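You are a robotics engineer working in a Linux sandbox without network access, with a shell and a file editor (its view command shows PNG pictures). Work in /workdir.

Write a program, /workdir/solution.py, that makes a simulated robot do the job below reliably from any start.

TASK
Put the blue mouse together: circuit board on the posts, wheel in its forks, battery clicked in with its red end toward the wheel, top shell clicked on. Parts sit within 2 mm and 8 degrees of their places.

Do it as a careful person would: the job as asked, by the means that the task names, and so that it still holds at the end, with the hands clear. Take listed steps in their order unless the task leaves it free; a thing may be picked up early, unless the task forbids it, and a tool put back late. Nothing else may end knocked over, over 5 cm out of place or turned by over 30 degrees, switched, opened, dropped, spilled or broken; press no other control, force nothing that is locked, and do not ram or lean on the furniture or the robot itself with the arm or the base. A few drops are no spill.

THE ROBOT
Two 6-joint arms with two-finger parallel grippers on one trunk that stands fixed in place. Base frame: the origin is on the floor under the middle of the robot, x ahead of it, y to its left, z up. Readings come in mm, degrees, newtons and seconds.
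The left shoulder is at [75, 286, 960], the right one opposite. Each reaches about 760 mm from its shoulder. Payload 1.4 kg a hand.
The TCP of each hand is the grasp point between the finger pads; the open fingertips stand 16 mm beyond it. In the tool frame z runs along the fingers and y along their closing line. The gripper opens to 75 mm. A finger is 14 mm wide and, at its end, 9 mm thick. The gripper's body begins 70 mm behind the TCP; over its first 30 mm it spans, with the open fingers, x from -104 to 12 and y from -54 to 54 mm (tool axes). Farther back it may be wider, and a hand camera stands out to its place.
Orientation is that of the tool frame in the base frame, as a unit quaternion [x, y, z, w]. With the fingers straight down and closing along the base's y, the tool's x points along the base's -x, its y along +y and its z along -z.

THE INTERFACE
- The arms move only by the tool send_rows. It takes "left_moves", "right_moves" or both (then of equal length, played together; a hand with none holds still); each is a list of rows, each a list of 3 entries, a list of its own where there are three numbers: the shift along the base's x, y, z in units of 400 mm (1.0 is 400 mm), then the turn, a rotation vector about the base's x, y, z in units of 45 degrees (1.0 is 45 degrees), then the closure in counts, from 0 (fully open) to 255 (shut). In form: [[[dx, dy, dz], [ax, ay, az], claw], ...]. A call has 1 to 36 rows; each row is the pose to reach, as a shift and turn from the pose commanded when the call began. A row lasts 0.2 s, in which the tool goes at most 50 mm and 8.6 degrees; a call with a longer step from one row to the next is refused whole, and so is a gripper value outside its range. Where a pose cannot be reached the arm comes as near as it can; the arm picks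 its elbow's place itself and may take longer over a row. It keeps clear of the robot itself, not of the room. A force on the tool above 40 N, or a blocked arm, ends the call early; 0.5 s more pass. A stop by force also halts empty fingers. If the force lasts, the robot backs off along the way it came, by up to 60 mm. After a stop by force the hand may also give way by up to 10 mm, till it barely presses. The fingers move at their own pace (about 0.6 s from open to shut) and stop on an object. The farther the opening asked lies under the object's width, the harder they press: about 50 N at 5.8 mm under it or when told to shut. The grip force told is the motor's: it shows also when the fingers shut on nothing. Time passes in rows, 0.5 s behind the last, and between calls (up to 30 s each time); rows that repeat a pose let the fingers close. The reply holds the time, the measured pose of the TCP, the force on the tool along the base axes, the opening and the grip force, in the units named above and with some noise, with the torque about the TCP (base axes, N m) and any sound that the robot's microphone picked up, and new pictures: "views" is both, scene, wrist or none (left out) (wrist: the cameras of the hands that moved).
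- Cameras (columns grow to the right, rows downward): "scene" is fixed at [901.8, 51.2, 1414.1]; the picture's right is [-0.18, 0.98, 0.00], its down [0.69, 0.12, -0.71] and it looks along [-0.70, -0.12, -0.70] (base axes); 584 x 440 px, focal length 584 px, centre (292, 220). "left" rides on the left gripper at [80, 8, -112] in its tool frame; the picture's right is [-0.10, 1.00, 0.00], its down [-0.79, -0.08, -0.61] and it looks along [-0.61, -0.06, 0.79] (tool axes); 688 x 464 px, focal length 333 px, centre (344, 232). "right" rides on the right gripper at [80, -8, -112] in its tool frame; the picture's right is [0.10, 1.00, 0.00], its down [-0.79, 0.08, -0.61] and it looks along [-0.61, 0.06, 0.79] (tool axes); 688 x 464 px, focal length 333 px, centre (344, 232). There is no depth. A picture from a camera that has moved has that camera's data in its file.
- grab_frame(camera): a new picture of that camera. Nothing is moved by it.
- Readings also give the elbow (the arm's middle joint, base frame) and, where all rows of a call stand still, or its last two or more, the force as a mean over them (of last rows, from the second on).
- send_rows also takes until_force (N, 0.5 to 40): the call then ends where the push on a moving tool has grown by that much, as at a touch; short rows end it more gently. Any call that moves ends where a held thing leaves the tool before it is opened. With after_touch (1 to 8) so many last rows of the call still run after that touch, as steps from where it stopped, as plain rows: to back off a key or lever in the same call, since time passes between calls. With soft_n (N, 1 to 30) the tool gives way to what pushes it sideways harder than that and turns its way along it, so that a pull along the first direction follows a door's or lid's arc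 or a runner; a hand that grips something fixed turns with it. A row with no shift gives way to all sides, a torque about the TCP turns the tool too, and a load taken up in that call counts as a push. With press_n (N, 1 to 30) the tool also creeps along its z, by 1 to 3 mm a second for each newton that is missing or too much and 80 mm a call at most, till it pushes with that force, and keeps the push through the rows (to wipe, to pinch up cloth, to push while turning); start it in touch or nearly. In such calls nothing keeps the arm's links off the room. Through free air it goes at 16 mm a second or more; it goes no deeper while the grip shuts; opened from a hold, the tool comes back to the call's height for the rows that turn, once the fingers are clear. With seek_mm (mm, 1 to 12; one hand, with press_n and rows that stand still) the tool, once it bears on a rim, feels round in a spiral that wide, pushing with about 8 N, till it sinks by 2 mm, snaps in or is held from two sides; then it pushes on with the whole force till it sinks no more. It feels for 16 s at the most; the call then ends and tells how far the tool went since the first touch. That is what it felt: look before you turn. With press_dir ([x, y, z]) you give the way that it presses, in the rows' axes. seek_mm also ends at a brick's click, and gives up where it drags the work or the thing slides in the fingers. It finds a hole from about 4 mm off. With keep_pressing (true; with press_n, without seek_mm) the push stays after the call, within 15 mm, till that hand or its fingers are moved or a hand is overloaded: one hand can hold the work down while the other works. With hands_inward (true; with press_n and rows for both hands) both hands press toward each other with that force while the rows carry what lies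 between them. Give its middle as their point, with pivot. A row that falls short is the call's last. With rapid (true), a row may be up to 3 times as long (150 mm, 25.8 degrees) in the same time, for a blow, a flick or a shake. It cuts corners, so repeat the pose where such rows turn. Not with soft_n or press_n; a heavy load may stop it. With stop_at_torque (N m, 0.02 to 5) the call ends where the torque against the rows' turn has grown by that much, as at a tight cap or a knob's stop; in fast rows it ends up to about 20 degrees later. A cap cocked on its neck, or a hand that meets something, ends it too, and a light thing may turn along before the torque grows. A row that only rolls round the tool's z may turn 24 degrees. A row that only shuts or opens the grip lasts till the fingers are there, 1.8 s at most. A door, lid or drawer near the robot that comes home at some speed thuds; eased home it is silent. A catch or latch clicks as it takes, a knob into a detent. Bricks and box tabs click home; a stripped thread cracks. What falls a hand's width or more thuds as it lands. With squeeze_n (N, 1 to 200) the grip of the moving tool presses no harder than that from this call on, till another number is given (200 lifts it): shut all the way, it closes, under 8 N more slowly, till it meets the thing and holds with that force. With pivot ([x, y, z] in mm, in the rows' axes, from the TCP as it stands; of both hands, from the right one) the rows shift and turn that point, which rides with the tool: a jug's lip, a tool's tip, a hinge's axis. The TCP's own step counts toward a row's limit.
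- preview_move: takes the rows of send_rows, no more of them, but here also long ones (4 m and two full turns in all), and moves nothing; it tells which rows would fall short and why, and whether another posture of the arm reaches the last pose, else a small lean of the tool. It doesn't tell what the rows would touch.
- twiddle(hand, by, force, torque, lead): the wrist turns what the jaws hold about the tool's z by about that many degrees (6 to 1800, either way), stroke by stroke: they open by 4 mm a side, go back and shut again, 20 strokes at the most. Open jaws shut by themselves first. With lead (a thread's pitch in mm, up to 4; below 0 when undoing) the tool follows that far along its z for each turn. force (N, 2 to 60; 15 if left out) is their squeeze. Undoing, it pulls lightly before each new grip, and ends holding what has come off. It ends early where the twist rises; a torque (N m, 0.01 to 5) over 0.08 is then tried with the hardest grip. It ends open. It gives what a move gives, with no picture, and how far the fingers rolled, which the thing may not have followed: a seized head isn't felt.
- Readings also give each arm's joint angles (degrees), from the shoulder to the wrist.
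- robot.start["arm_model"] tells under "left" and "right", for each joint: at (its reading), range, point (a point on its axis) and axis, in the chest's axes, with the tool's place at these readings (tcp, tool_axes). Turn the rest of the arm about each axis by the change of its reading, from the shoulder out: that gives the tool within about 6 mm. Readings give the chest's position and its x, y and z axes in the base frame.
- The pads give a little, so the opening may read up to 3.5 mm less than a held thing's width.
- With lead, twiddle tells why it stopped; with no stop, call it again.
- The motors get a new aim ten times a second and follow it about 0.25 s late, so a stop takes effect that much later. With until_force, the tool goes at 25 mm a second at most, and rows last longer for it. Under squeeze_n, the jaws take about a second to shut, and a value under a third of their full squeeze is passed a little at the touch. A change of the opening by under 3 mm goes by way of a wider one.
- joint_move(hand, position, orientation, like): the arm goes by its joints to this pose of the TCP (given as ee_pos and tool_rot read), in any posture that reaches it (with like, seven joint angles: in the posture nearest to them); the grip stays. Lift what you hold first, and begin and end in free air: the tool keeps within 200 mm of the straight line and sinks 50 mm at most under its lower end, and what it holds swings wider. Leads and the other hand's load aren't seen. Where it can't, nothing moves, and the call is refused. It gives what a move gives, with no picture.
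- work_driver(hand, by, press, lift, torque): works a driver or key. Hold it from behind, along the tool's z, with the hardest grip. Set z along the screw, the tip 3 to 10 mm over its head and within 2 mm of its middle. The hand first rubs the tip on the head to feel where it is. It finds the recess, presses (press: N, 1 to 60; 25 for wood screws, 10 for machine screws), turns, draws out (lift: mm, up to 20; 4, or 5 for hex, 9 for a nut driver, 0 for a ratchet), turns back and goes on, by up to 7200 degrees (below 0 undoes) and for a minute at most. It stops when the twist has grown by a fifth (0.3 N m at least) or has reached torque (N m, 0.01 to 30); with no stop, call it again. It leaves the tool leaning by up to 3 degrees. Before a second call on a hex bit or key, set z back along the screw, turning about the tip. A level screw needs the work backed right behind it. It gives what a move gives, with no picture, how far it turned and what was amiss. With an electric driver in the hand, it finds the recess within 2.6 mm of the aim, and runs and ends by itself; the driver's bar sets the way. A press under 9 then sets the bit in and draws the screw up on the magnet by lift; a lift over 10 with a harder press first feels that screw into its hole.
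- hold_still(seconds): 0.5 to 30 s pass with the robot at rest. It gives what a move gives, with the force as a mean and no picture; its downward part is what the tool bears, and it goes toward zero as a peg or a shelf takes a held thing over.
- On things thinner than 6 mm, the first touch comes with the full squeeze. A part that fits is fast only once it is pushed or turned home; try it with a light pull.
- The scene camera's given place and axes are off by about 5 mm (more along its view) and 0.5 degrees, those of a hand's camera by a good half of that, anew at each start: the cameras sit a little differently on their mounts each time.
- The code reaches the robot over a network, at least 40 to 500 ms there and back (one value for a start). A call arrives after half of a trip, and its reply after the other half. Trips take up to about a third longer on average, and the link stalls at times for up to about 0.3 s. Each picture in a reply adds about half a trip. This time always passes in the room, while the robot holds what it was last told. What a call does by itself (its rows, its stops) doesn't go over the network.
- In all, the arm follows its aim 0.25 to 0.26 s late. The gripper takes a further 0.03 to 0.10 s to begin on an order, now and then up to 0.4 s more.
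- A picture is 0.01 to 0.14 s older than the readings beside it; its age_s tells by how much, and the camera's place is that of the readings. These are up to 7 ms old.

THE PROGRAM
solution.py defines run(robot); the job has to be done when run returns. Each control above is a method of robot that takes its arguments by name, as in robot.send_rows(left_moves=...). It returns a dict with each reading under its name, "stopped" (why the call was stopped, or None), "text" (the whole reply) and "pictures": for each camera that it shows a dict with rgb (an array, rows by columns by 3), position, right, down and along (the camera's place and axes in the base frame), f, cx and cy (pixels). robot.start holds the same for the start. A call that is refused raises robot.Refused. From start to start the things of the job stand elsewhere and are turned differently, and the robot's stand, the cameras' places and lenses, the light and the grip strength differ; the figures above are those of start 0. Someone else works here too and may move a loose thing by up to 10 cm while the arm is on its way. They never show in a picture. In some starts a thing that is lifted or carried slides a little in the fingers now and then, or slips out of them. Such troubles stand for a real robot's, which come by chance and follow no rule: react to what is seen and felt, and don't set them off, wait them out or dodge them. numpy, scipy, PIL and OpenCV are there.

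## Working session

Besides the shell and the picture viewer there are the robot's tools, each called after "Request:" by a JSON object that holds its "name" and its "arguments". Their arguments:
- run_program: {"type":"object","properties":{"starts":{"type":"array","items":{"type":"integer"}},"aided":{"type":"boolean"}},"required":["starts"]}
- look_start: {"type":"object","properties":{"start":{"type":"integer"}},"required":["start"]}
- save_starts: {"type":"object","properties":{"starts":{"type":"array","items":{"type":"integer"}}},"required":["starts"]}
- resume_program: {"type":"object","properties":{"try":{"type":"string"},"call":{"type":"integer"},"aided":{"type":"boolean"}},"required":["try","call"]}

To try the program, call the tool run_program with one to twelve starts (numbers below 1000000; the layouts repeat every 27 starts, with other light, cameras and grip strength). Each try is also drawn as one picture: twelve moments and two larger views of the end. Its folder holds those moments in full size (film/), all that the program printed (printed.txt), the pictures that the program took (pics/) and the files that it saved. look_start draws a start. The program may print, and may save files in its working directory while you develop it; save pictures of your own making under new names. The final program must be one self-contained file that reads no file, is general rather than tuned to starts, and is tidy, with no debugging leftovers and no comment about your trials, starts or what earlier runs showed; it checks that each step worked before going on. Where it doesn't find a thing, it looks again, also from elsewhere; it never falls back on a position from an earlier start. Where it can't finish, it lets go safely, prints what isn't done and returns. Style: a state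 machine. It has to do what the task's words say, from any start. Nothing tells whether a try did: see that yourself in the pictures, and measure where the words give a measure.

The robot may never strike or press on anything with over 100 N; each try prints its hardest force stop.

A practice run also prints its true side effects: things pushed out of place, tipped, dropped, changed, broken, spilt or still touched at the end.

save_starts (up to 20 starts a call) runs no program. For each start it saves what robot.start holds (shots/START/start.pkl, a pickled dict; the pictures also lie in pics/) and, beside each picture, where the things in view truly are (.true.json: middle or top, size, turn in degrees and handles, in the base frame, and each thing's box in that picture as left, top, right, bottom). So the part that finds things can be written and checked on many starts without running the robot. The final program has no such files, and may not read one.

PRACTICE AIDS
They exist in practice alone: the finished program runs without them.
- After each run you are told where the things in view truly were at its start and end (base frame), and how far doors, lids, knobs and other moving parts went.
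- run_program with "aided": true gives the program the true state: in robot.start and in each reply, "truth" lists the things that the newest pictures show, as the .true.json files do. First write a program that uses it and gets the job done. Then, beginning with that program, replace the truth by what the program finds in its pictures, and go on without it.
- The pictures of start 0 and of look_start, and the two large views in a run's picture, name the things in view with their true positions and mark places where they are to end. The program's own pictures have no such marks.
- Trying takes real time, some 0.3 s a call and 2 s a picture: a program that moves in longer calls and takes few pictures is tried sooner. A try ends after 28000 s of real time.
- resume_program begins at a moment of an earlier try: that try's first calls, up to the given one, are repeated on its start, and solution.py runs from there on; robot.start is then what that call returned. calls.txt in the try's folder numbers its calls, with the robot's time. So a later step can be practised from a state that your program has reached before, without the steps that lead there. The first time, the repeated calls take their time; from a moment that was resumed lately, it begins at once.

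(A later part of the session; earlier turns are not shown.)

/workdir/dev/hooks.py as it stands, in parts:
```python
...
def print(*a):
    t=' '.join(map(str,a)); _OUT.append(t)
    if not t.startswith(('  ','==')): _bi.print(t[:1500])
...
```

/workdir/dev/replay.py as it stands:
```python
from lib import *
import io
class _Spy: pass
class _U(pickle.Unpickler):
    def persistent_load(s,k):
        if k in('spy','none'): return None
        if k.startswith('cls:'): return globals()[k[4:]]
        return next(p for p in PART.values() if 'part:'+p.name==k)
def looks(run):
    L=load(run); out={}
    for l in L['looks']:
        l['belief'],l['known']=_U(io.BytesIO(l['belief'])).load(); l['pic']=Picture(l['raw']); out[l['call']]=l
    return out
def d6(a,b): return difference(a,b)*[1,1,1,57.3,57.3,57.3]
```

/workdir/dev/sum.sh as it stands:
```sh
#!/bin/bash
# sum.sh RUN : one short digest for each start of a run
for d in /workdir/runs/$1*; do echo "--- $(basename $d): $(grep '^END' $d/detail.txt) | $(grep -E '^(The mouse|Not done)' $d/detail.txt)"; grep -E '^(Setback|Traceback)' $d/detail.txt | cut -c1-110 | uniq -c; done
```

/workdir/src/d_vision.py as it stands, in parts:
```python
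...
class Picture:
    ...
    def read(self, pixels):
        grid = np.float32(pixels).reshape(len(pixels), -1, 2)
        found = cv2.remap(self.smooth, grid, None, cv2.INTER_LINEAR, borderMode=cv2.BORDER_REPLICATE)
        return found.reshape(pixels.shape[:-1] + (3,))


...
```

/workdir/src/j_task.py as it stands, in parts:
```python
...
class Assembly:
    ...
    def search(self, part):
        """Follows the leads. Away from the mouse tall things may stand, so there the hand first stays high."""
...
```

```bash
cd /workdir && cat runs/033_start117/detail.txt | sed 's/  */ /g; s/\[ /[/g' | cut -c1-190 | sed -n '/== pick top/,$p' | head -60; cat dev/show.py; cat dev/u6.py
```

```text
== pick top shell #144 t=257 cpu=17
 grip #145 0.0 -> 56.5 59.9 F [-0.5 -0.2 0.7]
 shift #146 asked [0. 0. 35.] went [-2.4 -1.1 25.7] twist 0.8 lead [2. 2.6 6.7] F [0.1 -0.1 -1.3] op 56.5
 look #147 right camera
 top shell ok *0.78 s0.5 d0.6 n364 [133. -1. 18. -0.7 0.1 -0.1] 0.1s
== carry top shell #147 t=262 cpu=17
 travel #148 right [450.8 -40.4 842.2] miss [1.2 2.6 1.2] q [35. 51. 61. 56. 90. -13.] F [2. 1.2 -0.5]
 look #149 right camera
 top shell ok *0.83 s0.2 d0.2 n365 [75.7 -1.3 51.9 -0.7 0.5 0.1] 0.1s
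 bottom shell ok *0.72 s1.6 d2.0 n1152 [399.9 15. 764.2] 0.3s
 travel #150 right [397.5 12.5 834.3] miss [2.3 0.4 4.3] q [44. 49. 67. 51. 92. -4.] F [2.3 2.3 -0.1]
== align top shell #150 t=268 cpu=17
 shift #151 asked [2.1 0.3 0. ] went [1.7 0.7 1.6] twist 0.3 lead [2.5 -0.1 2.9] F [-2. -2.1 -0.8] op 56.5
 look #152 right camera
 top shell ok *0.69 s0.2 d0.1 n364 [-0.3 1. 42.5 -0.5 0. 0.2] 0.1s
 bottom shell ok *0.63 s1.2 d1.4 n302 [400. 15.3 764.1] 0.1s
 shift #153 asked [0.6 -1. -9.4] went [1.4 0.7 -2.9] twist 0.8 lead [1. -2.3 -3.8] F [0.1 0.2 0.6] op 56.5
 shift #154 asked [-0.7 -1.6 -6.7] went [-1.5 -1.4 -8. ] twist 0.2 lead [1.7 -2.6 -2.4] F [-0.1 0.3 0.3] op 56.5
 shift #155 asked [0.6 -0.3 0. ] went [0.1 -0.1 -0. ] twist 0.0 lead [2.2 -2.9 -2.4] F [-1.3 -0.6 -0.1] op 56.5
 look #156 right camera
 top shell ok *0.65 s0.4 d0.3 n363 [-0.8 1.1 31.2 -0. 0.1 0.2] 0.1s
 bottom shell ok *0.60 s0.7 d0.6 n307 [400. 15.4 764.2] 0.2s
 shift #157 asked [-0.3 -1.5 0. ] went [-0.9 -3.7 -2.8] twist 0.4 lead [2.1 -1.8 0.4] F [1.7 2. 0.1] op 56.5
 shift #158 asked [0.3 1. 0. ] went [-0.1 -0.2 0. ] twist 0.0 lead [2.4 -0.6 0.4] F [-1.1 -0.6 -0.3] op 56.5
 shift #159 asked [0.6 1.9 0. ] went [2.5 2. 1.5] twist 0.5 lead [0.6 -0.6 -1.2] F [-1.4 -1.2 -0.1] op 56.5
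 shift #160 asked [-1.6 0.1 0. ] went [-1.4 -0.6 -0.9] twist 0.3 lead [0.3 0. -0.2] F [1.6 1.8 0.2] op 56.5
== insert top shell #160 t=284 cpu=18
 shift #161 asked [-0.3 0.4 -2.5] went [-0.3 0.4 -0.9] twist 0.1 lead [0.3 0.1 -1.8] F [-0.4 -0.4 0.3] op 56.5
 shift #162 asked [-0.1 0.2 -2.5] went [0.9 0.7 -1.1] twist 0.3 lead [-0.6 -0.4 -3.1] F [-1.4 -1. 0.3] op 56.5
 shift #163 asked [-0.6 -0.3 -2.5] went [0.2 -0. -2.8] twist 0.0 lead [-1.5 -0.6 -2.8] F [0.1 -0.6 0.5] op 56.5
 shift #164 asked [-0.8 -0.2 -2.5] went [-0.3 -0. -2.1] twist 0.1 lead [-1.9 -0.9 -3.2] F [0.3 0.8 0.8] op 56.5
 shift #165 asked [-0.6 -0.2 -2.5] went [-1.7 -1. -2.8] twist 0.2 lead [-1. -0.1 -2.8] F [1. 0.5 0.3] op 56.5
 shift #166 asked [0.4 0.4 -2.5] went [0.8 0.4 -2.2] twist 0.1 lead [-1.4 -0.1 -3. ] F [0.1 0.2 0.6] op 56.5
 shift #167 asked [-0.1 0.2 -2.5] went [-0.3 0.2 -3.1] twist 0.1 lead [-1.2 -0.1 -2.4] F [-0. -0.2 0.8] op 56.5
 shift #168 asked [0.1 0. -2.5] went [-0.3 -0.1 -2.6] twist 0.1 lead [-0.8 -0.1 -2.3] F [0.5 0.4 0.5] op 56.5
 shift #169 asked [0.3 0.1 -2.5] went [-0. -0.3 -2.5] twist 0.0 lead [-0.5 0.3 -2.3] F [0.1 0. 0.6] op 56.5
 shift #170 asked [0.3 0.3 -2.5] went [0.3 0.1 -1.5] twist 0.0 lead [-0.4 0.5 -3.3] F [0.2 -0.1 0.7] op 56.5
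 shift #171 asked [0.2 0.2 -2.5] went [-0.7 0. -3.8] twist 0.3 lead [0.3 0.6 -1.8] F [-0.4 -0.3 0.5] op 56.5
 shift #172 asked [0.6 0.2 -2.5] went [0.1 -0.2 -2.6] twist 0.1 lead [0.8 1.1 -1.6] F [-1.5 -1.5 2. ] op 56.5
 shift #173 asked [0.5 0.3 -2.5] went [0.4 -0.1 -0. ] twist 0.0 lead [0.9 1.5 -4.1] F [-1.4 -1.1 1.4] op 56.5
 shift #174 asked [0.3 0.4 -2.5] went [0.2 1.2 -0.3] twist 0.1 lead [1.1 0.7 -6.3] F [-1.2 -1.1 1.6] op 56.5
 shift #175 asked [0.2 -0.3 -2.5] went [0.5 -0.2 -0.4] twist 0.0 lead [0.8 0.6 -8.4] F [-1.6 -1.5 3. ] op 56.5
 #176 heard: snap
 exert #176 5 went [-0.5 -0.8 -1.4] lead [-6.5 -6.6 -15. ] F [-0.3 -0.3 4.8] op 56.5 gap -0.7
 exert #177 7 went [0. 0. -0.4] lead [-9.8 -10.4 -22.3] F [1.6 1.6 8.9] op 56.5 gap -1.1
 exert #178 0 went [0.3 0.5 1.5] lead [-0.3 -0.5 -1.5] F [-0.1 -0.3 1.4] op 56.5 gap 0.3
== release top shell #178 t=315 cpu=18
 grip #179 64.0 -> 64.5 0.0 F [-0. -0.1 0.5]
 shift #180 asked [0. 0. 25.] went [-1.7 -2.3 18.9] twist 0.5 lead [1.1 1.7 4.8] F [0. -0.3 -0.7] op 64.5
 shift #181 asked [0. 0. 20.] went [0. 0.2 18.9] twist 0.1 lead [1.1 1.5 6. ] F [0. 0. -1.1] op 74.6
== choose top shell #181 t=320 cpu=18
== finish top shell #181 t=320 cpu=18
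 travel #182 right [250. -360. 1005.] miss [-2.2 1.7 -0.8] q [-17. -19. 112. 69. 88. -19.] F [1.2 0.1 0.9]
The mouse is put together.
END calls 182 t=326 cpu=18
import sys
from replay import *
# show.py RUN part call call ... : believed pose before the look, and the free fit
run,name=sys.argv[1:3]; L=looks(run); part=PART[name]; ims=[]
for c in map(int,sys.argv[3:]):
    l=L[c]; b=l['belief']; pic=l['pic']; side=l['camera'].split()[0]
    model=assembled(tuple(p for p in ORDER if p.name in l['seated'])) if part is BASE else part.model
    others=[(gripper(b.arms[side].opening),b.between(l['camera'],side).frame)]
    others+=[(p.model,b.between(l['camera'],p.name).frame) for p in (TUB,BASE,*ORDER) if p.name in l['known'] and p is not part and not (part is BASE and p.name in l['seated'])]
    s=Sighting(b,pic,l['camera'],part.name,model,others,part.spreads(3,4)).seek()
    cen=pic.project(apply(s.fit.frame,part.centre)); z=float(np.clip(300/(model.length*pic.focal/s.fit.frame[2,3]),1.2,4))
    ims.append(label(overlay(pic,[],z,cen,(420,400)),'%d'%c))
    im=overlay(pic,[],z,cen,(420,400)); e=Edges(pic,model,s.fit.frame,others); lo=cen-np.array((420,400))/2/z
    if len(e):
        e.scan(3); w=e.match(np.zeros(len(e)),1.2)[1]
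        for u,ww in zip((e.pixels-lo)*z,w): cv2.circle(im,tuple(np.round(u*8).astype(int)),7,(0,255,0) if ww>0.2 else (0,0,255),-1,cv2.LINE_AA,3)
    ims.append(label(im,'%.2f s%.1f'%(s.score,s.surprise)))
sheet(ims,4,'a')
import sys
from replay import *
# u6.py RUN:call ... whole pictures
ims=[]
for a in sys.argv[1:]:
    run,c=a.split(':'); L=looks(run); c=max(k for k in L if k<=int(c)); ims.append(label((255*(L[c]['pic'].rgb[:,:,::-1]/255.)**.75).astype(np.uint8),'%s #%d'%(run,c)))
sheet(ims,min(len(ims),2 if len(ims)<5 else 3),'a')
```

```bash
cd /workdir && ls runs/033_start118 && for r in 111 114 118; do echo "=== $r"; cat runs/033_start$r/detail.txt | sed 's/  */ /g; s/\[ /[/g' | cut -c1-150 | sed -n '/== reach circuit/,/== release circuit/p' | grep -v "^ shift" | head -48; done
```

```text
calls.txt
detail.txt
film
film.png
fits0.jpg
fits1.jpg
fits2.jpg
fits3.jpg
fits4.jpg
log.pkl
pics
printed.txt
solution.py
=== 111
== reach circuit board #7 t=14 cpu=6 ('left', (0, 6, 10.8), 0, False, 1, 15, 0, '')
 grip #8 27.2 -> 27.4 0.2 F [0.8 -0.5 -0.1]
 travel #9 left [287.2 57. 836.7] miss [1.1 0.1 1.5] q [48. 22. 110. 47. 104. 89.] F [1.6 -1.4 -0.1]
 look #10 left camera fingers *0.84 s1.3 d0.7 n272
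 bottom shell ok *0.65 s1.6 d3.0 n530 [439.8 51.1 766.1] 0.1s
 circuit board ok *0.59 s2.2 d2.2 n418 | 0.59 s0.4 d2.2 n418 [-113.1 -111.6 0.7 1.8 -48.2 170.4] 0.2s
 look #13 left camera fingers *0.79 s1.2 d0.5 n271
 circuit board ok *0.63 s2.3 d2.0 n429 [-113.1 -111.4 0.5 1.8 -48. 170.5] 0.0s
 look #16 left camera fingers *0.64 s0.9 d0.4 n272
 circuit board ok *0.68 s1.5 d1.1 n444 [-113.1 -111.3 0.4 1.6 -47.9 170.5] 0.0s
== pick circuit board #16 t=31 cpu=7
 grip #17 0.0 -> 14.1 52.4 F [-0.9 -0.2 2.1]
 look #19 left camera
 circuit board ok *0.70 s1.5 d0.8 n385 [-116.3 -110.4 29.7 0.5 -45.7 172.2] 0.1s
== carry circuit board #19 t=35 cpu=7
 travel #21 left [462.2 74.2 844.8] miss [0.8 0.2 -3.3] q [40. 42. 81. 51. 102. -98.] F [-2.2 1.7 0.1]
 look #22 left camera
 circuit board ok *0.65 s1.2 d0.8 n388 [-0.7 1.1 48.3 0.1 -0.5 0.3] 0.1s
 bottom shell ok *0.49 s1.1 d2.4 n430 | 0.49 s0.5 d2.4 n433 | 0.49 s0.4 d2.4 n435 [440.3 51.8 765.3] 2.0s
== align circuit board #22 t=42 cpu=9
 look #25 left camera
 circuit board ok *0.52 s0.5 d0.1 n376 | 0.51 s0.3 d0.9 n381 [-0.4 1.2 23. 0.1 -0.8 0.2] 0.6s
 bottom shell ok *0.50 s1.5 d1.0 n506 | 0.50 s0.6 d1.1 n506 | 0.51 s0.6 d1.0 n511 [440.1 52. 765.4] 0.8s
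 look #30 left camera
 circuit board ok *0.49 s0.4 d0.1 n374 | 0.49 s0.1 d0.1 n378 [-0.6 1.3 12.8 -0. -0.9 0.2] 0.8s
 bottom shell ok *0.52 s1.8 d0.9 n499 | 0.52 s0.4 d0.9 n498 | 0.52 s0.4 d0.9 n503 [439.9 52.1 765.6] 0.8s
== insert circuit board #34 t=62 cpu=12
 exert #39 5 went [-1.3 -0.9 -1.3] lead [-12.3 3.1 -17.7] F [-0.1 0.1 5.2] op 14.1 gap 3.9
 exert #40 7 went [-0.3 -0. -0.8] lead [-18.8 3.2 -25.3] F [-0.1 0.4 7. ] op 14.1 gap 3.1
 exert #41 9 went [-1.1 -0.8 -0.8] lead [-23.6 5.1 -32.3] F [-1.2 1.8 8.9] op 14.1 gap 2.3
 exert #42 0 went [1.6 1.6 2.7] lead [-1.5 -1.5 -2.7] F [0.8 -0.4 0.5] op 14.0 gap 5.0
 exert #43 0 went [0.5 0.5 0.3] lead [-0.5 -0.5 -0.3] F [1.4 -1.5 0.4] op 14.0 gap 5.3
Setback with the circuit board: it has stopped 5 mm above its seat.
== recover circuit board #43 t=76 cpu=12
== carry circuit board #44 t=78 cpu=12
 travel #45 left [461.3 74.1 845.5] miss [0.5 -1.5 4.4] q [40. 43. 81. 52. 102. -97.] F [-0.8 0.5 -0.8]
 look #46 left camera
 circuit board ok *0.67 s1.0 d0.3 n371 [-1.3 0.9 40.8 -0.4 0.4 -0.1] 0.1s
 bottom shell ok *0.50 s0.5 d0.4 n422 | 0.50 s0.4 d0.4 n421 | 0.52 s0.4 d0.4 n410 [439.8 52.2 765.3] 0.8s
== align circuit board #46 t=80 cpu=13
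 look #49 left camera
 circuit board ok *0.58 s0.5 d0.1 n373 | 0.57 s0.2 d0.4 n369 [-0.5 -0.5 25.1 -0.5 -0.3 -0.3] 0.5s
 bottom shell ok *0.52 s1.9 d1.3 n492 | 0.52 s0.4 d1.3 n492 | 0.52 s0.4 d1.3 n483 [439.7 52.3 765.5] 0.8s
 look #54 left camera
 circuit board ok *0.48 s0.3 d0.1 n376 | 0.48 s0.1 d0.3 n370 [-0.6 -0.2 13.6 -0.6 -0.2 -0.4] 0.8s
 bottom shell ok *0.51 s1.0 d0.5 n553 | 0.51 s0.6 d0.5 n551 | 0.51 s0.2 d0.5 n553 [439.6 52.5 765.4] 0.7s
== insert circuit board #58 t=99 cpu=16
 exert #67 0 went [0.1 0.8 0.4] lead [-0.1 -0.8 -0.4] F [-0.1 -0.2 -0.1] op 14.0 gap -1.0
=== 114
== reach circuit board #7 t=13 cpu=5 ('left', (0, 6, 10.8), 0, False, 1, 15, 0, '')
 grip #8 27.2 -> 27.3 0.1 F [0.9 -0.9 0.3]
 travel #9 left [276.2 -20.1 831.7] miss [1.4 -0.2 3. ] q [53. 31. 97. 47. 96. 82.] F [1.1 -1. -0.3]
 look #10 left camera fingers *0.84 s0.6 d0.1 n238
 circuit board ok *0.71 s1.6 d3.6 n396 [-112.6 -125.8 -2.1 -4.6 -30.8 159.4] 0.1s
 look #13 left camera fingers *0.80 s0.4 d0.0 n240
 circuit board ok *0.65 s1.9 d1.4 n408 [-112.5 -125.8 -2.2 -4.6 -30.8 159.5] 0.0s
 look #16 left camera fingers *0.71 s0.2 d0.1 n238
 circuit board ok *0.69 s0.6 d0.6 n425 [-112.5 -125.8 -2.3 -4.7 -30.7 159.5] 0.0s
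== pick circuit board #16 t=26 cpu=5
 grip #17 0.0 -> 14.0 59.2 F [-0.1 -1.4 1.5]
 look #19 left camera
 circuit board ok *0.71 s0.7 d0.8 n354 [-114.3 -124.9 27.4 -4.8 -30.1 160.1] 0.1s
== carry circuit board #19 t=29 cpu=5
 travel #21 left [459.2 -1.6 841.6] miss [2.5 2. -1.4] q [48. 56. 56. 64. 104. -86.] F [-3. 3. -0.2]
 look #22 left camera
 circuit board ok 0.57 s0.9 d0.1 n366 | *0.61 s0.2 d0.3 n357 [0.7 -2.1 46.8 0.2 -2.4 0.6] 0.5s
 bottom shell ok *0.43 s0.8 d1.9 n428 | 0.42 s0.5 d1.9 n435 | 0.43 s0.4 d1.6 n430 [437.3 -23.5 762.2] 1.9s
== align circuit board #22 t=36 cpu=8
 look #24 left camera
 circuit board ok *0.52 s0.5 d0.4 n347 | 0.52 s0.2 d0.7 n348 [-0.1 1.9 25.4 0.1 0. -0.1] 0.5s
 bottom shell ok 0.45 s1.6 d1.4 n476 | 0.45 s0.6 d1.4 n482 | *0.48 s0.3 d1.2 n452 [436.5 -22.7 762.1] 1.6s
 look #27 left camera
 circuit board ok *0.46 s0.5 d0.5 n345 | 0.46 s0.4 d1.8 n367 [0.9 1.1 15.5 0. 0.5 -0.2] 0.8s
 bottom shell ok *0.50 s1.9 d1.2 n463 | 0.50 s0.5 d1.2 n461 | 0.50 s0.3 d1.2 n461 [436.3 -22.8 761.8] 1.1s
== insert circuit board #29 t=50 cpu=12
 exert #36 5 went [-0.6 -0.9 -1.5] lead [-9.5 1.7 -19.6] F [2.1 -2.4 5.8] op 14.0 gap 4.0
 exert #37 7 went [-0.2 -1.5 -0.9] lead [-14.3 3. -28.4] F [-0.9 0.8 7.2] op 14.0 gap 3.1
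 exert #38 9 went [0.3 0.1 -1. ] lead [-19.3 2.4 -36.4] F [-0.2 0.2 9.9] op 14.0 gap 2.1
 exert #39 0 went [2.1 1.6 3.2] lead [-1.9 -1.5 -3.2] F [0.3 -0.5 0.9] op 14.0 gap 5.3
 exert #40 0 went [0.1 0.5 0.3] lead [-0.1 -0.5 -0.3] F [-0.4 -0.1 0.1] op 14.0 gap 5.6
Setback with the circuit board: it has stopped 6 mm above its seat.
== recover circuit board #40 t=66 cpu=12
== carry circuit board #41 t=67 cpu=12
 travel #42 left [457.3 -1.2 841.3] miss [-0.1 -0.4 2.6] q [48. 58. 52. 68. 104. -87.] F [1. -0.4 0.2]
 look #43 left camera
 circuit board ok *0.68 s0.8 d0.2 n349 [0.1 0.4 42.7 0.1 0.9 -0.1] 0.1s
 bottom shell ok *0.44 s3.0 d2.7 n380 | 0.44 s0.7 d2.7 n379 | 0.45 s0.6 d2.7 n359 [436.1 -22.8 763.5] 1.5s
== align circuit board #43 t=69 cpu=14
 look #46 left camera
 circuit board ok *0.52 s0.2 d0.1 n357 | 0.52 s0.1 d0.1 n357 [0.5 -0.2 23.1 0.1 0.7 -0.1] 0.5s
 bottom shell ok *0.48 s0.7 d0.5 n491 | 0.47 s0.5 d0.6 n490 | 0.50 s0.2 d0.3 n458 [436.1 -22.8 763.2] 1.6s
 look #51 left camera
 circuit board ok *0.44 s0.3 d0.1 n356 | 0.44 s0.4 d1.5 n361 [1.9 -0.7 13.8 0.1 0.5 -0.1] 0.8s
 bottom shell ok *0.45 s1.3 d0.8 n544 | 0.45 s0.6 d0.8 n543 | 0.45 s0.4 d0.8 n542 [435.9 -22.6 763.5] 1.7s
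== insert circuit board #54 t=88 cpu=18
 exert #64 0 went [0.8 -1.2 2.8] lead [-0.8 1.2 -2.8] F [-2.9 3.5 -0.1] op 14.0 gap 1.5
 exert #65 0 went [0.7 -0.8 0.3] lead [-0.7 0.8 -0.3] F [-2.4 3.1 -0.1] op 14.0 gap 1.8
=== 118
== reach circuit board #7 t=16 cpu=5 ('left', (0, 6, 10.8), 0, False, -1, 0, 0, '')
 grip #8 27.2 -> 27.3 0.0 F [-0.1 0.1 -0.3]
 travel #9 left [363.5 60.5 840.9] miss [0.6 -1.3 2.5] q [40. 32. 96. 53. 108. 81.] F [1.4 -1.1 -0.4]
 look #10 left camera fingers *0.79 s1.0 d0.5 n251
 bottom shell ok *0.64 s2.3 d3.9 n475 [450.3 117.4 766.8] 0.2s
 circuit board ok *0.82 s2.2 d1.4 n469 [-22.1 -123.3 -2.9 19.6 1.1 -5.3] 0.0s
 look #13 left camera fingers *0.77 s1.0 d0.5 n251
 circuit board ok *0.84 s2.3 d2.1 n470 [-22.1 -123.2 -3.2 19.5 1. -5.3] 0.0s
 look #16 left camera fingers *0.71 s0.8 d0.4 n252
 circuit board ok *0.90 s1.2 d1.1 n461 [-22.1 -123.2 -3.3 19.4 0.9 -5.3] 0.0s
== pick circuit board #16 t=30 cpu=6
 grip #17 0.0 -> 14.0 49.5 F [-1.5 1. 1.1]
 look #19 left camera
 circuit board ok *0.83 s0.7 d0.6 n415 [-23.4 -121.5 26. 19.7 2.7 -5.2] 0.1s
== carry circuit board #19 t=34 cpu=6
 travel #20 left [474.3 142.5 842.8] miss [-1.9 -2.1 -2.7] q [14. 48. 69. 64. 89. 61.] F [-0.5 0.4 0.8]
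 look #21 left camera
 circuit board ok *0.86 s0.5 d0.1 n424 [0.2 4.6 47.5 0.4 -0.2 0.2] 0.1s
 bottom shell ok *0.65 s0.8 d1.2 n528 [451.5 118.8 765.6] 0.2s
== align circuit board #21 t=38 cpu=6
 look #24 left camera
 circuit board ok *0.75 s0.3 d0.1 n421 [0.2 0.1 24.9 0.2 0.1 0.1] 0.1s
 bottom shell ok *0.66 s1.2 d0.8 n629 [451.6 118.5 765.5] 0.1s
 look #29 left camera
 circuit board ok *0.70 s0.4 d0.3 n422 [1.8 1. 11.5 0.1 0.1 0.1] 0.1s
 bottom shell ok *0.70 s0.8 d0.5 n690 [451.7 118.7 765.1] 0.1s
== insert circuit board #30 t=50 cpu=7
 exert #35 5 went [-0. 1. -0.4] lead [-6.1 4. -14.5] F [2. -0.4 5. ] op 14.0 gap 5.5
 exert #36 7 went [-0.3 -0.1 -0.5] lead [-8.4 6.9 -20.2] F [2. -0.1 7.5] op 14.0 gap 5.0
 exert #37 9 went [-0.2 0.2 -0.2] lead [-11.1 8.5 -26.3] F [0.3 -0.1 8.6] op 14.0 gap 4.8
 exert #38 0 went [0.1 -0.6 1.3] lead [-0.1 0.5 -1.3] F [2.1 -0.3 1. ] op 14.0 gap 6.1
Setback with the circuit board: it has stopped 6 mm above its seat.
== recover circuit board #38 t=62 cpu=7
== carry circuit board #39 t=64 cpu=7
 travel #40 left [474.2 141.8 842.3] miss [0.9 -0.4 5.7] q [15. 48. 70. 63. 88. 62.] F [1.1 -0.4 -1.2]
 look #41 left camera
 circuit board ok *0.82 s0.4 d0.1 n421 [-0.3 -0.6 39.3 -0.3 0.5 0.2] 0.1s
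 bottom shell ok *0.66 s1.5 d1.1 n565 [451.6 118.6 764.5] 0.1s
== align circuit board #41 t=66 cpu=7
 look #45 left camera
 circuit board ok *0.74 s0.2 d0.1 n425 [0.4 -1.1 23.8 -0.2 -0.2 0.1] 0.1s
 bottom shell ok *0.63 s0.8 d0.6 n627 [451.6 118.6 764.3] 0.1s
 look #49 left camera
 circuit board ok *0.69 s0.2 d0.1 n419 [0.4 -0.9 11.6 -0.1 -0. 0.1] 0.1s
 bottom shell ok *0.69 s0.6 d0.2 n706 [451.6 118.5 764.3] 0.1s
== insert circuit board #49 t=76 cpu=8
 exert #57 0 went [0.1 0.3 0.4] lead [-0.1 -0.3 -0.4] F [0.2 0. -0.4] op 14.0 gap -0.1
== release circuit board #57 t=89 cpu=8
```

```bash
cd /workdir && dev/sum.sh 033; cat dev/replay.py
```

```text
--- 033_start111: END calls 210 t=337 cpu=33 | The mouse is put together.
      1 Setback with the circuit board: it has stopped 5 mm above its seat.
--- 033_start112: END calls 167 t=311 cpu=21 | The mouse is put together.
--- 033_start113: END calls 182 t=308 cpu=22 | The mouse is put together.
      1 Setback with the top shell: there was no room for a finger beside it.
--- 033_start114: END calls 235 t=350 cpu=38 | The mouse is put together.
      1 Setback with the circuit board: it has stopped 6 mm above its seat.
      1 Setback with the top shell: there was no room for a finger beside it.
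--- 033_start115: END calls 170 t=257 cpu=19 | The mouse is put together.
--- 033_start116: END calls 169 t=315 cpu=16 | The mouse is put together.
--- 033_start117: END calls 182 t=326 cpu=18 | The mouse is put together.
--- 033_start118: END calls 243 t=381 cpu=23 | The mouse is put together.
      1 Setback with the circuit board: it has stopped 6 mm above its seat.
      1 Setback with the top shell: it has stopped 2 mm above its seat.
--- 033_start119: END calls 162 t=234 cpu=16 | The mouse is put together.
--- 033_start120: END calls 170 t=249 cpu=19 | The mouse is put together.
--- 033_start121: END calls 192 t=298 cpu=22 | The mouse is put together.
--- 033_start122: END calls 204 t=288 cpu=19 | The mouse is put together.
      1 Setback with the top shell: there was no room for a finger beside it.
from lib import *
import io
class _Spy: pass
class _U(pickle.Unpickler):
    def persistent_load(s,k):
        if k in('spy','none'): return None
        if k.startswith('cls:'): return globals()[k[4:]]
        return next(p for p in PART.values() if 'part:'+p.name==k)
def looks(run):
    L=load(run); out={}
    for l in L['looks']:
        l['belief'],l['known']=_U(io.BytesIO(l['belief'])).load(); l['pic']=Picture(l['raw']); out[l['call']]=l
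    return out
def d6(a,b): return difference(a,b)*[1,1,1,57.3,57.3,57.3]
```

```bash
cd /workdir && python3 - <<'E'
import glob,re,numpy as np
np.set_printoptions(precision=2,suppress=True,linewidth=150)
for name in ('circuit board','wheel','battery'):
    R=[]
    for f in sorted(glob.glob('runs/0[23]*/detail.txt')):
        t=open(f).read()
        m=re.search(r'== inspect %s.*?(?=\n==)'%name,t,re.S)
        if not m: continue
        l=[x for x in m.group(0).split('\n') if x.strip().startswith(name) and ' ok ' in x]
        if not l: continue
        v=np.array(re.findall(r'\[(.*?)\]',l[0])[0].split(),float)
        g=re.findall(r'== reach %s.*?\((\'.*)\)'%name,t)
        n=len(re.findall('Setback with the %s: it has stopped'%name,t))
        R.append(v)
        if name=='circuit board': print(f.split('/')[1],v,n,g[-1])
    if R: print(name,len(R),np.mean(R,0),np.std(R,0))
E
```

```text
020_start27 [ 0.2 -0.1  0.4 -0.3  0.3 -1.4] 0 'left', (0, 6, 10.8), 0, -1, 0, 0, ''
020_start28 [-0.2  0.6 -0.1  0.1 -0.   0. ] 0 'right', (0, 6, 10.8), 0, -1, -15, 0, ''
020_start31 [ 0.5  0.6 -0.6 -0.5  1.   0.3] 3 'left', (0, 6, 10.8), 0, 1, 15, 4, ''
020_start37 [-0.1 -0.4 -0.2 -0.5  0.2  0.3] 0 'left', (0, 6, 10.8), 0, -1, 0, 0, ''
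020_start53 [ 0.6  0.2 -0.9 -0.1  1.   0.4] 0 'right', (0, 6, 8), 1, -1, 10, 0, ''
021_start31 [ 0.6  0.6  0.3  0.2 -0.4  0.2] 1 'left', (0, 6, 10.8), 0, 1, 15, 8, ''
021_start41 [ 0.4  0.1 -0.1 -0.2  0.3 -0.1] 0 'right', (0, 6, 8), 1, 1, -20, 0, ''
021_start49 [-0.  -0.5 -0.3 -0.1  0.6 -0.1] 0 'left', (0, 6, 8), 1, 1, -5, 0, ''
021_start50 [-0.1  0.5 -0.1  0.  -0.3  0.3] 1 'right', (0, 6, 8), 1, -1, -10, 4, ''
021_start53 [ 0.2 -0.4 -0.2  0.1 -0.1  0.1] 0 'right', (0, 6, 8), 1, -1, 10, 0, ''
022_start29 [ 0.3 -0.3 -0.4 -0.2  0.5  0.1] 0 'left', (0, 6, 10.8), 0, -1, 0, 0, ''
022_start30 [ 0.6  0.6 -0.1  0.1 -0.  -0.1] 0 'left', (0, 6, 10.8), 0, 1, 15, 0, ''
022_start32 [-0.3  0.3 -0.4 -0.  -0.1  0.3] 0 'left', (0, 6, 10.8), 0, 1, 5, 0, ''
022_start33 [ 0.7 -0.3 -0.5  0.   0.1 -0.4] 1 'left', (0, 6, 10.8), 0, 1, 15, 0, ''
022_start36 [ 0.1  0.1  0.4 -0.2  0.1 -0.3] 0 'left', (0, 6, 10.8), 0, -1, -15, 0, ''
022_start53 [-0.3 -0.1 -0.7 -0.4 -0.6  1.2] 0 'right', (0, 6, 8), 1, -1, 10, 0, ''
025_start28 [-0.2  0.6 -0.1  0.1 -0.   0.1] 0 'right', (0, 6, 10.8), 0, -1, -15, 0, ''
025_start39 [-0.5 -0.4 -0.3 -0.1 -0.2  0.2] 0 'right', (0, 6, 10.8), 0, -1, -15, 0, ''
025_start40 [-0.5  0.3 -0.5  0.4 -0.7 -0.2] 0 'left', (0, 6, 10.8), 0, 1, 0, 0, ''
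025_start43 [-0.2  0.1 -0.4  0.5 -0.2 -0.2] 1 'left', (0, 6, 10.8), 0, 1, 0, 0, ''
025_start44 [-0.2 -0.4 -0.1 -0.4 -0.1  0.2] 0 'left', (0, 6, 10.8), 0, -1, 0, 0, ''
025_start53 [-0.1 -0.5 -0.7 -0.1 -0.6 -0.2] 0 'right', (0, 6, 8), 1, -1, 10, 0, ''
026_start34 [ 0.3 -0.2 -1.2  0.2 -0.2  0.6] 3 'left', (0, 6, 10.8), 0, 1, 0, 0, ''
026_start35 [ 0.2  0.2 -0.1 -0.5 -0.2  0.3] 0 'left', (0, 6, 10.8), 0, -1, -5, 0, ''
026_start38 [ 0.2  0.2 -0.2  0.  -0.6  0.6] 0 'left', (0, 6, 10.8), 0, 1, 5, 0, ''
026_start42 [ 0.1  0.4 -0.3 -0.4 -0.1 -0.3] 0 'left', (0, 6, 10.8), 0, -1, -15, 0, ''
026_start45 [-0.3  0.2 -0.3 -0.5 -0.3 -0.6] 0 'left', (0, 6, 10.8), 0, -1, -10, 0, ''
026_start46 [ 0.5 -0.  -0.2  0.1 -0.1  0.1] 0 'left', (0, 6, 10.8), 0, -1, 10, -8, ''
026_start47 [-0.4 -0.1 -0.4 -0.1 -0.3  0.8] 0 'left', (0, 6, 10.8), 0, -1, -10, 0, ''
026_start48 [-0.4 -0.3 -0.3 -0.3 -0.1 -0.2] 0 'left', (0, 6, 10.8), 0, -1, 0, 0, ''
026_start51 [ 0.1 -0.3 -0.1 -0.4  0.1  0.5] 0 'left', (0, 6, 10.8), 0, -1, 0, 0, ''
026_start52 [ 0.6  0.3 -0.  -0.4 -0.4 -0.9] 0 'left', (0, 6, 10.8), 0, -1, 0, 0, ''
027_start54 [-0.3  0.2 -0.  -0.5 -0.   0.1] 0 'left', (0, 6, 10.8), 0, -1, -5, -4, ''
027_start57 [-0.3 -0.6 -0.5 -0.  -0.1 -1.1] 0 'left', (0, 6, 10.8), 0, 1, 5, 0, ''
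027_start59 [-0.7 -0.2 -0.4 -0.8 -0.6  0.9] 0 'left', (0, 6, 10.8), 0, 1, -20, 0, ''
027_start62 [ 0.3  0.4 -0.  -0.6 -0.2 -0. ] 1 'right', (0, 6, 10.8), 0, -1, -10, 0, ''
027_start64 [ 0.2 -0.5 -0.1 -0.  -0.3  0.1] 0 'left', (0, 6, 10.8), 0, -1, 0, -4, ''
027_start66 [ 0.7 -0.4 -0.2  0.   0.1  0.1] 1 'left', (0, 6, 8), 1, 1, -20, 0, ''
029_start101 [ 0.3  0.7 -0.4 -0.4  0.  -0.2] 0 'left', (0, 6, 10.8), 0, -1, -10, 0, ''
029_start109 [ 0.2 -0.4 -0.9 -0.3 -0.4 -0.3] 7 'right', (0, 6, 8), 1, -1, 10, 0, ''
030_start54 [-0.   0.2  0.2 -0.6  0.2 -0.1] 0 'left', (0, 6, 10.8), 0, -1, -5, 0, ''
030_start57 [ 0.6  0.4 -0.2  0.2 -0.2 -0.3] 0 'left', (0, 6, 10.8), 0, 1, 15, 0, ''
030_start59 [-0.1  0.1 -0.6  0.5 -0.4 -0.5] 0 'left', (0, 6, 10.8), 0, 1, 0, 0, ''
030_start62 [ 0.2  0.5 -0.1 -0.6 -0.3 -0.2] 0 'left', (0, 6, 10.8), 0, -1, -5, 0, ''
030_start64 [-0.4 -0.3 -0.  -0.5  0.1 -0.6] 0 'left', (0, 6, 10.8), 0, -1, 0, 0, ''
030_start66 [-0.1 -0.1 -0.2 -0.1 -0.  -0.2] 0 'right', (0, 6, 10.8), 0, -1, -15, 0, ''
031_start54 [-0.5  0.1  0.1 -0.4  0.2  0.2] 0 'left', (0, 6, 10.8), 0, False, -1, -5, 0, ''
031_start57 [ 0.2  0.3  0.   0.2 -0.1 -0.3] 0 'left', (0, 6, 10.8), 0, False, 1, 15, 0, ''
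031_start59 [ 0.4  0.   0.1  0.1 -0.1 -0. ] 0 'left', (0, 6, 10.8), 0, False, 1, 0, 0, ''
031_start62 [-0.   0.4  0.  -0.5 -0.5 -0.3] 0 'left', (0, 6, 10.8), 0, False, -1, -5, 0, ''
031_start64 [-0.3 -0.1 -0.5 -0.3  0.  -0.3] 0 'left', (0, 6, 10.8), 0, False, -1, 0, 0, ''
031_start66 [-0.3 -0.5 -0.1 -0.2  0.2 -0. ] 0 'right', (0, 6, 10.8), 0, False, -1, -15, 0, ''
032_start57 [ 0.7  0.5  0.3  0.2  0.  -0.1] 1 'left', (0, 6, 10.8), 0, False, 1, 15, 0, ''
032_start62 [-0.2 -0.4 -0.2 -0.3 -0.   0.2] 1 'left', (0, 6, 10.8), 0, False, -1, -5, 0, ''
032_start64 [ 0.1 -0.4  0.1 -0.4 -0.2 -0.3] 0 'left', (0, 6, 10.8), 0, False, -1, 0, 0, ''
032_start66 [-0.5 -0.3 -0.  -0.2  0.1  0.3] 0 'right', (0, 6, 10.8), 0, False, -1, -15, 0, ''
033_start111 [ 0.4  0.1 -0.6 -0.1 -0.1 -0.6] 1 'left', (0, 6, 10.8), 0, False, 1, 15, 0, ''
033_start112 [-0.4  0.4 -0.2  0.1 -0.5  0.4] 0 'left', (0, 6, 10.8), 0, False, 1, 15, 4, ''
033_start113 [ 0.3 -0.1 -0.7  0.3 -0.7 -0.4] 0 'left', (0, 6, 10.8), 0, False, 1, 0, 0, ''
033_start114 [0.2 0.6 1.5 0.6 0.2 0.9] 1 'left', (0, 6, 10.8), 0, False, 1, 15, 0, ''
033_start115 [ 0.2 -0.5 -0.9  0.  -0.2 -0.2] 0 'left', (0, 6, 10.8), 0, False, 1, 0, 0, ''
033_start116 [-0.   0.4 -0.4 -0.4 -0.3  0.1] 0 'left', (0, 6, 10.8), 0, False, -1, -5, 0, ''
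033_start117 [-0.7 -0.5  0.  -0.2  0.3  0.8] 0 'left', (0, 6, 10.8), 0, False, -1, -15, 0, ''
033_start118 [ 0.3 -0.2 -0.  -0.5 -0.1 -0.2] 1 'left', (0, 6, 10.8), 0, False, -1, 0, 0, ''
033_start119 [ 0.   0.3 -0.4 -0.  -0.2  0.1] 0 'left', (0, 6, 10.8), 0, False, 1, 5, 0, ''
033_start120 [-0.3 -0.   0.  -0.4 -0.  -0.2] 0 'right', (0, 6, 10.8), 0, False, -1, -15, 0, ''
033_start121 [ 0.4  0.2 -0.6  0.2 -0.3 -0. ] 0 'left', (0, 6, 10.8), 0, False, 1, 0, 0, ''
033_start122 [ 0.3 -0.2 -0.  -0.1  0.3  0.8] 0 'right', (0, 6, 8), 1, False, 1, -15, 0, ''
circuit board 68 [ 0.05  0.03 -0.21 -0.15 -0.08  0.  ] [0.36 0.36 0.38 0.3  0.33 0.45]
wheel 57 [ 0.04 -0.02  0.16  0.13 -0.16  0.65] [0.59 0.7  0.95 0.45 0.6  0.43]
```

```bash
cd /workdir && cat runs/029_start109/detail.txt | sed 's/  */ /g; s/\[ /[/g' | cut -c1-130 | sed -n '/== reach circuit/,/== find wheel/p' | grep -E "^(== (reach|insert|set|plan)|Setback| grip)" | head -48; cat runs/029_start109/detail.txt | sed 's/  */ /g; s/\[ /[/g' | cut -c1-130 | sed -n '/== reach circuit/,/Setback/p' | grep -v "^ shift" | head -40
```

```text
== reach circuit board #11 t=60 cpu=48 ('left', (0, 6, 8), 1, -1, -35, -4, 'stopover')
 grip #12 23.0 -> 23.4 0.0 F [-0.9 0.4 0.1]
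 grip #21 0.0 -> 9.2 49.7 F [-1.2 0.4 0.4]
== set_down circuit board #24 t=87 cpu=49
 grip #35 23.0 -> 23.3 0.0 F [-0. -0.9 0.4]
== plan circuit board #38 t=108 cpu=52
== reach circuit board #38 t=108 cpu=53 ('right', (0, 6, 10.8), 0, -1, -15, 0, '')
 grip #40 27.2 -> 27.1 0.1 F [-0.7 -0.1 -0.5]
 grip #53 0.0 -> 14.1 50.1 F [0.5 0.4 0.1]
== insert circuit board #65 t=161 cpu=60
Setback with the circuit board: it has stopped 12 mm above its seat.
== insert circuit board #84 t=191 cpu=65
Setback with the circuit board: it has stopped 12 mm above its seat.
Setback with the circuit board: the bottom shell is not seen.
== insert circuit board #117 t=246 cpu=73
Setback with the circuit board: it has stopped 12 mm above its seat.
== insert circuit board #132 t=271 cpu=77
Setback with the circuit board: it has stopped 12 mm above its seat.
== insert circuit board #153 t=305 cpu=81
Setback with the circuit board: it has stopped 6 mm above its seat.
== set_down circuit board #161 t=324 cpu=84
 grip #174 27.2 -> 26.7 0.0 F [-0.3 -0.1 0.3]
== plan circuit board #177 t=349 cpu=89
== reach circuit board #177 t=349 cpu=90 ('right', (0, 6, 8), 1, -1, 10, 0, '')
 grip #178 23.0 -> 23.4 0.1 F [-1.3 -0.9 -0.2]
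 grip #191 0.0 -> 9.4 50.4 F [2. 1.6 -0.3]
== insert circuit board #205 t=400 cpu=97
Setback with the circuit board: it has stopped 5 mm above its seat.
== insert circuit board #234 t=447 cpu=102
Setback with the circuit board: it has stopped 6 mm above its seat.
== insert circuit board #257 t=484 cpu=107
 grip #267 23.0 -> 23.1 0.1 F [-0.6 -0.7 0.2]
== reach circuit board #11 t=60 cpu=48 ('left', (0, 6, 8), 1, -1, -35, -4, 'stopover')
 grip #12 23.0 -> 23.4 0.0 F [-0.9 0.4 0.1]
 travel #13 left [464.9 89.6 841.7] miss [0. -0. 1.4] q [26. 36. 90. 38. 96. 47.] F [3.2 -1.5 -0.2]
 look #14 left camera fingers *0.68 s0.7 d0.1 n240
 bottom shell ok *0.67 s1.7 d2.6 n708 [489. -58.2 766.1] 0.4s
 tub of screws ok *0.50 s3.2 d8.2 n267 [577.1 119.3 763.1] 0.1s
 circuit board ok *1.02 s1.7 d0.6 n375 [-123.1 60.7 -1.9 -15.6 -21.5 -107.4] 0.1s
 look #17 left camera fingers *0.72 s0.4 d0.1 n239
 circuit board ok *0.89 s0.6 d0.6 n382 [-123. 60.9 -2.1 -15.6 -21.4 -107.4] 0.1s
 look #20 left camera fingers *0.70 s0.3 d0.1 n239
 circuit board ok *0.83 s0.7 d0.4 n400 [-123. 60.9 -2.2 -15.5 -21.4 -107.5] 0.1s
== pick circuit board #20 t=80 cpu=49
 grip #21 0.0 -> 9.2 49.7 F [-1.2 0.4 0.4]
 look #23 left camera
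 circuit board ok *0.93 s3.0 d1.3 n340 [-125.9 59.1 24.1 -17.6 -22.3 -106.8] 0.1s
== carry circuit board #23 t=84 cpu=49
 travel #24 left [406.4 -45.7 834.6] miss [1.8 0.5 -3.7] q [54. 51. 65. 62. 128. 85.] F [-1.1 1.2 0.4]
== set_down circuit board #24 t=87 cpu=49
 look #25 left camera
 circuit board ok *0.90 s0.4 d0.2 n319 [-72.1 -65.9 43.9 0. 0.4 -95.3] 0.1s
 exert #34 0 went [0.1 -0. 0.3] lead [-0.1 0. -0.3] F [1.1 -2.7 0.5] op 9.2 gap 1.3
 grip #35 23.0 -> 23.3 0.0 F [-0. -0.9 0.4]
== choose circuit board #36 t=105 cpu=50
== find circuit board #36 t=105 cpu=50
 travel #37 left [393. -37.5 872.2] miss [-0.5 0.3 4.2] q [45. 50. 57. 66. 99. 43.] F [0.9 -1.2 -0.3]
 look #38 left camera fingers *0.83 s0.9 d0.4 n251
 recognise circuit board [403.2 -32.9 773.2] 1.00 n331 [413.6 -36.2 764.1] 0.8s
 circuit board ok *1.01 s0.6 d3.1 n337 [-68.5 -64.5 -5. -0.7 -0.6 -95.6] 0.7s
 bottom shell ok *0.72 s1.1 d2.0 n586 [488.3 -59.1 764.3] 0.2s
 wheel ok *0.57 s0.9 d0.6 n65 | 0.57 s0.3 d1.7 n65 [-70.1 1.3 -7.5 0.3 0. -0. ] 0.3s
== plan circuit board #38 t=108 cpu=52
== reach circuit board #38 t=108 cpu=53 ('right', (0, 6, 10.8), 0, -1, -15, 0, '')
 travel #39 left [250. 310. 980.] miss [-0.5 -0.1 0.6] q [-1. -9. 113. 75. 91. -9.] F [1.1 -0.4 0.5]
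 grip #40 27.2 -> 27.1 0.1 F [-0.7 -0.1 -0.5]
 travel #41 right [413.1 -36. 861.3] miss [-2.4 -1.4 -1.4] q [37. 42. 72. 65. 105. 87.] F [-0.6 -1.1 0.3]
 look #42 right camera fingers 0.40 s2.0 d6.8 n261
 bottom shell ok *0.61 s1.5 d14.3 n719 [487.2 -59.7 764.3] 0.6s
 circuit board ok *0.82 s1.1 d1.1 n439 [-70. -65. -6.1 -0.9 -0.2 -95.8] 0.1s
 look #45 right camera fingers 0.49 s1.8 d6.6 n263
 circuit board ok *0.81 s0.7 d0.7 n467 [-70. -65. -6.1 -0.9 -0.2 -95.9] 0.1s
```

```bash
cd /workdir && ls runs/029_start109; cat runs/029_start109/detail.txt | sed 's/  */ /g; s/\[ /[/g' | cut -c1-150 | sed -n '/travel #41/,/== recover circuit board #9/p' | grep -v "^ shift" | head -60
```

```text
calls.txt
detail.txt
film.png
fits0.jpg
fits1.jpg
fits2.jpg
fits3.jpg
fits4.jpg
fits5.jpg
fits6.jpg
fits7.jpg
fits8.jpg
printed.txt
solution.py
 travel #41 right [413.1 -36. 861.3] miss [-2.4 -1.4 -1.4] q [37. 42. 72. 65. 105. 87.] F [-0.6 -1.1 0.3]
 look #42 right camera fingers 0.40 s2.0 d6.8 n261
 bottom shell ok *0.61 s1.5 d14.3 n719 [487.2 -59.7 764.3] 0.6s
 circuit board ok *0.82 s1.1 d1.1 n439 [-70. -65. -6.1 -0.9 -0.2 -95.8] 0.1s
 look #45 right camera fingers 0.49 s1.8 d6.6 n263
 circuit board ok *0.81 s0.7 d0.7 n467 [-70. -65. -6.1 -0.9 -0.2 -95.9] 0.1s
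 look #49 right camera fingers 0.48 s1.8 d6.6 n261
 circuit board ok *0.79 s0.7 d0.3 n435 [-70. -65. -6.2 -0.9 -0.1 -95.9] 0.1s
== pick circuit board #52 t=137 cpu=55
 grip #53 0.0 -> 14.1 50.1 F [0.5 0.4 0.1]
 look #55 right camera
 circuit board ok *0.66 s0.6 d1.5 n400 [-69.1 -68.8 26.4 -1.5 -0.8 -95.9] 0.4s
== carry circuit board #55 t=141 cpu=55
 travel #56 right [507.2 -39.9 840.4] miss [0. -1.7 -2.3] q [30. 57. 49. 59. 84. -13.] F [-0.4 0.1 -0.2]
 look #57 right camera
 circuit board ok *0.68 s0.4 d0.3 n388 [-1.5 0.9 47.1 0.3 -0.1 -0.3] 0.2s
 bottom shell ok *0.40 s5.1 d13.1 n619 | 0.41 s4.2 d13.4 n615 [485. -60.3 766.3] 1.1s
== align circuit board #57 t=146 cpu=57
 look #60 right camera
 circuit board ok *0.62 s0.4 d0.1 n393 [-0.1 -0.5 22.5 -0.3 0.1 -0.4] 0.2s
 bottom shell ok *0.36 s2.7 d2.2 n660 | 0.36 s2.2 d2.2 n661 [484.5 -60.6 766.1] 1.0s
 look #64 right camera
 circuit board ok *0.57 s0.8 d0.5 n388 | 0.59 s0.5 d1.6 n403 [0. -0.6 13.7 -0.4 0.2 0. ] 0.9s
 bottom shell ok *0.33 s2.0 d1.2 n721 | 0.34 s2.1 d1.2 n719 [484.1 -60.9 766.1] 1.0s
== insert circuit board #65 t=161 cpu=60
 exert #68 5 went [-0.6 -0.4 -0.4] lead [-11.2 -5.5 -19.3] F [2.4 1.4 5.6] op 14.1 gap 11.9
 exert #69 7 went [-0.3 -0.1 -0.5] lead [-16.4 -8.4 -26.8] F [-0.5 -0.2 6.3] op 14.1 gap 11.4
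 exert #70 9 went [-0.3 0.7 -1.2] lead [-21.5 -11.8 -33.5] F [-0.2 -0.3 8.4] op 14.1 gap 10.2
 exert #71 0 went [0.7 0.5 1.7] lead [-0.6 -0.5 -1.7] F [-0.6 -0.2 0.1] op 14.1 gap 11.9
 exert #72 0 went [-0.5 0.3 0.2] lead [0.5 -0.3 -0.2] F [-0.6 -0.2 -0.5] op 14.1 gap 12.1
Setback with the circuit board: it has stopped 12 mm above its seat.
== recover circuit board #72 t=173 cpu=60
== carry circuit board #73 t=175 cpu=60
 travel #74 right [503.4 -41.5 843.3] miss [2.4 1.2 3.5] q [30. 56. 55. 54. 84. -14.] F [2.9 1.8 0. ]
 look #75 right camera
 circuit board ok *0.68 s1.4 d0.5 n371 [-1.5 -3.4 41.3 -0.8 0.3 -0. ] 0.1s
 bottom shell ok *0.37 s2.8 d2.6 n604 | 0.37 s2.4 d2.6 n608 [484.5 -60.9 765.5] 0.9s
== align circuit board #75 t=177 cpu=61
 look #79 right camera
 circuit board ok 0.50 s6.5 d1.9 n407 | *0.60 s0.6 d2.5 n410 [-0.5 -3.5 21.4 -2.3 0.4 -0.2] 0.8s
 bottom shell ok *0.36 s1.5 d1.4 n683 | 0.35 s1.2 d1.5 n683 [484.4 -61. 765.1] 0.8s
 look #84 right camera
 circuit board ok *0.57 s0.9 d0.1 n401 | 0.59 s0.3 d0.5 n425 [-0.2 -0.7 13.2 -0.6 -0. 0.1] 0.7s
 bottom shell ok *0.33 s1.3 d0.8 n717 | 0.33 s1.0 d0.9 n719 [484.3 -61.2 765. ] 0.9s
== insert circuit board #84 t=191 cpu=65
 exert #88 5 went [-0.6 0.1 -0.9] lead [-13. -7.2 -19.5] F [-0.8 -0.7 4.2] op 13.5 gap 11.4
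 exert #89 7 went [0.4 -0.1 -0.8] lead [-19.8 -10. -27.3] F [1.1 1.1 8. ] op 13.5 gap 10.6
 exert #90 9 went [0. -0.3 -0.5] lead [-25.4 -12.9 -35.3] F [0.9 0.7 9.4] op 13.5 gap 10.1
 exert #91 0 went [1.7 0. 2.1] lead [-1.6 0. -2.1] F [-0.3 -0.3 0.9] op 13.5 gap 12.2
 exert #92 0 went [0.3 -0.1 0.2] lead [-0.2 0.1 -0.2] F [-0.3 -0.2 -0.2] op 13.5 gap 12.4
Setback with the circuit board: it has stopped 12 mm above its seat.
== recover circuit board #92 t=206 cpu=65
```

View /workdir/runs/029_start109/fits1.jpg

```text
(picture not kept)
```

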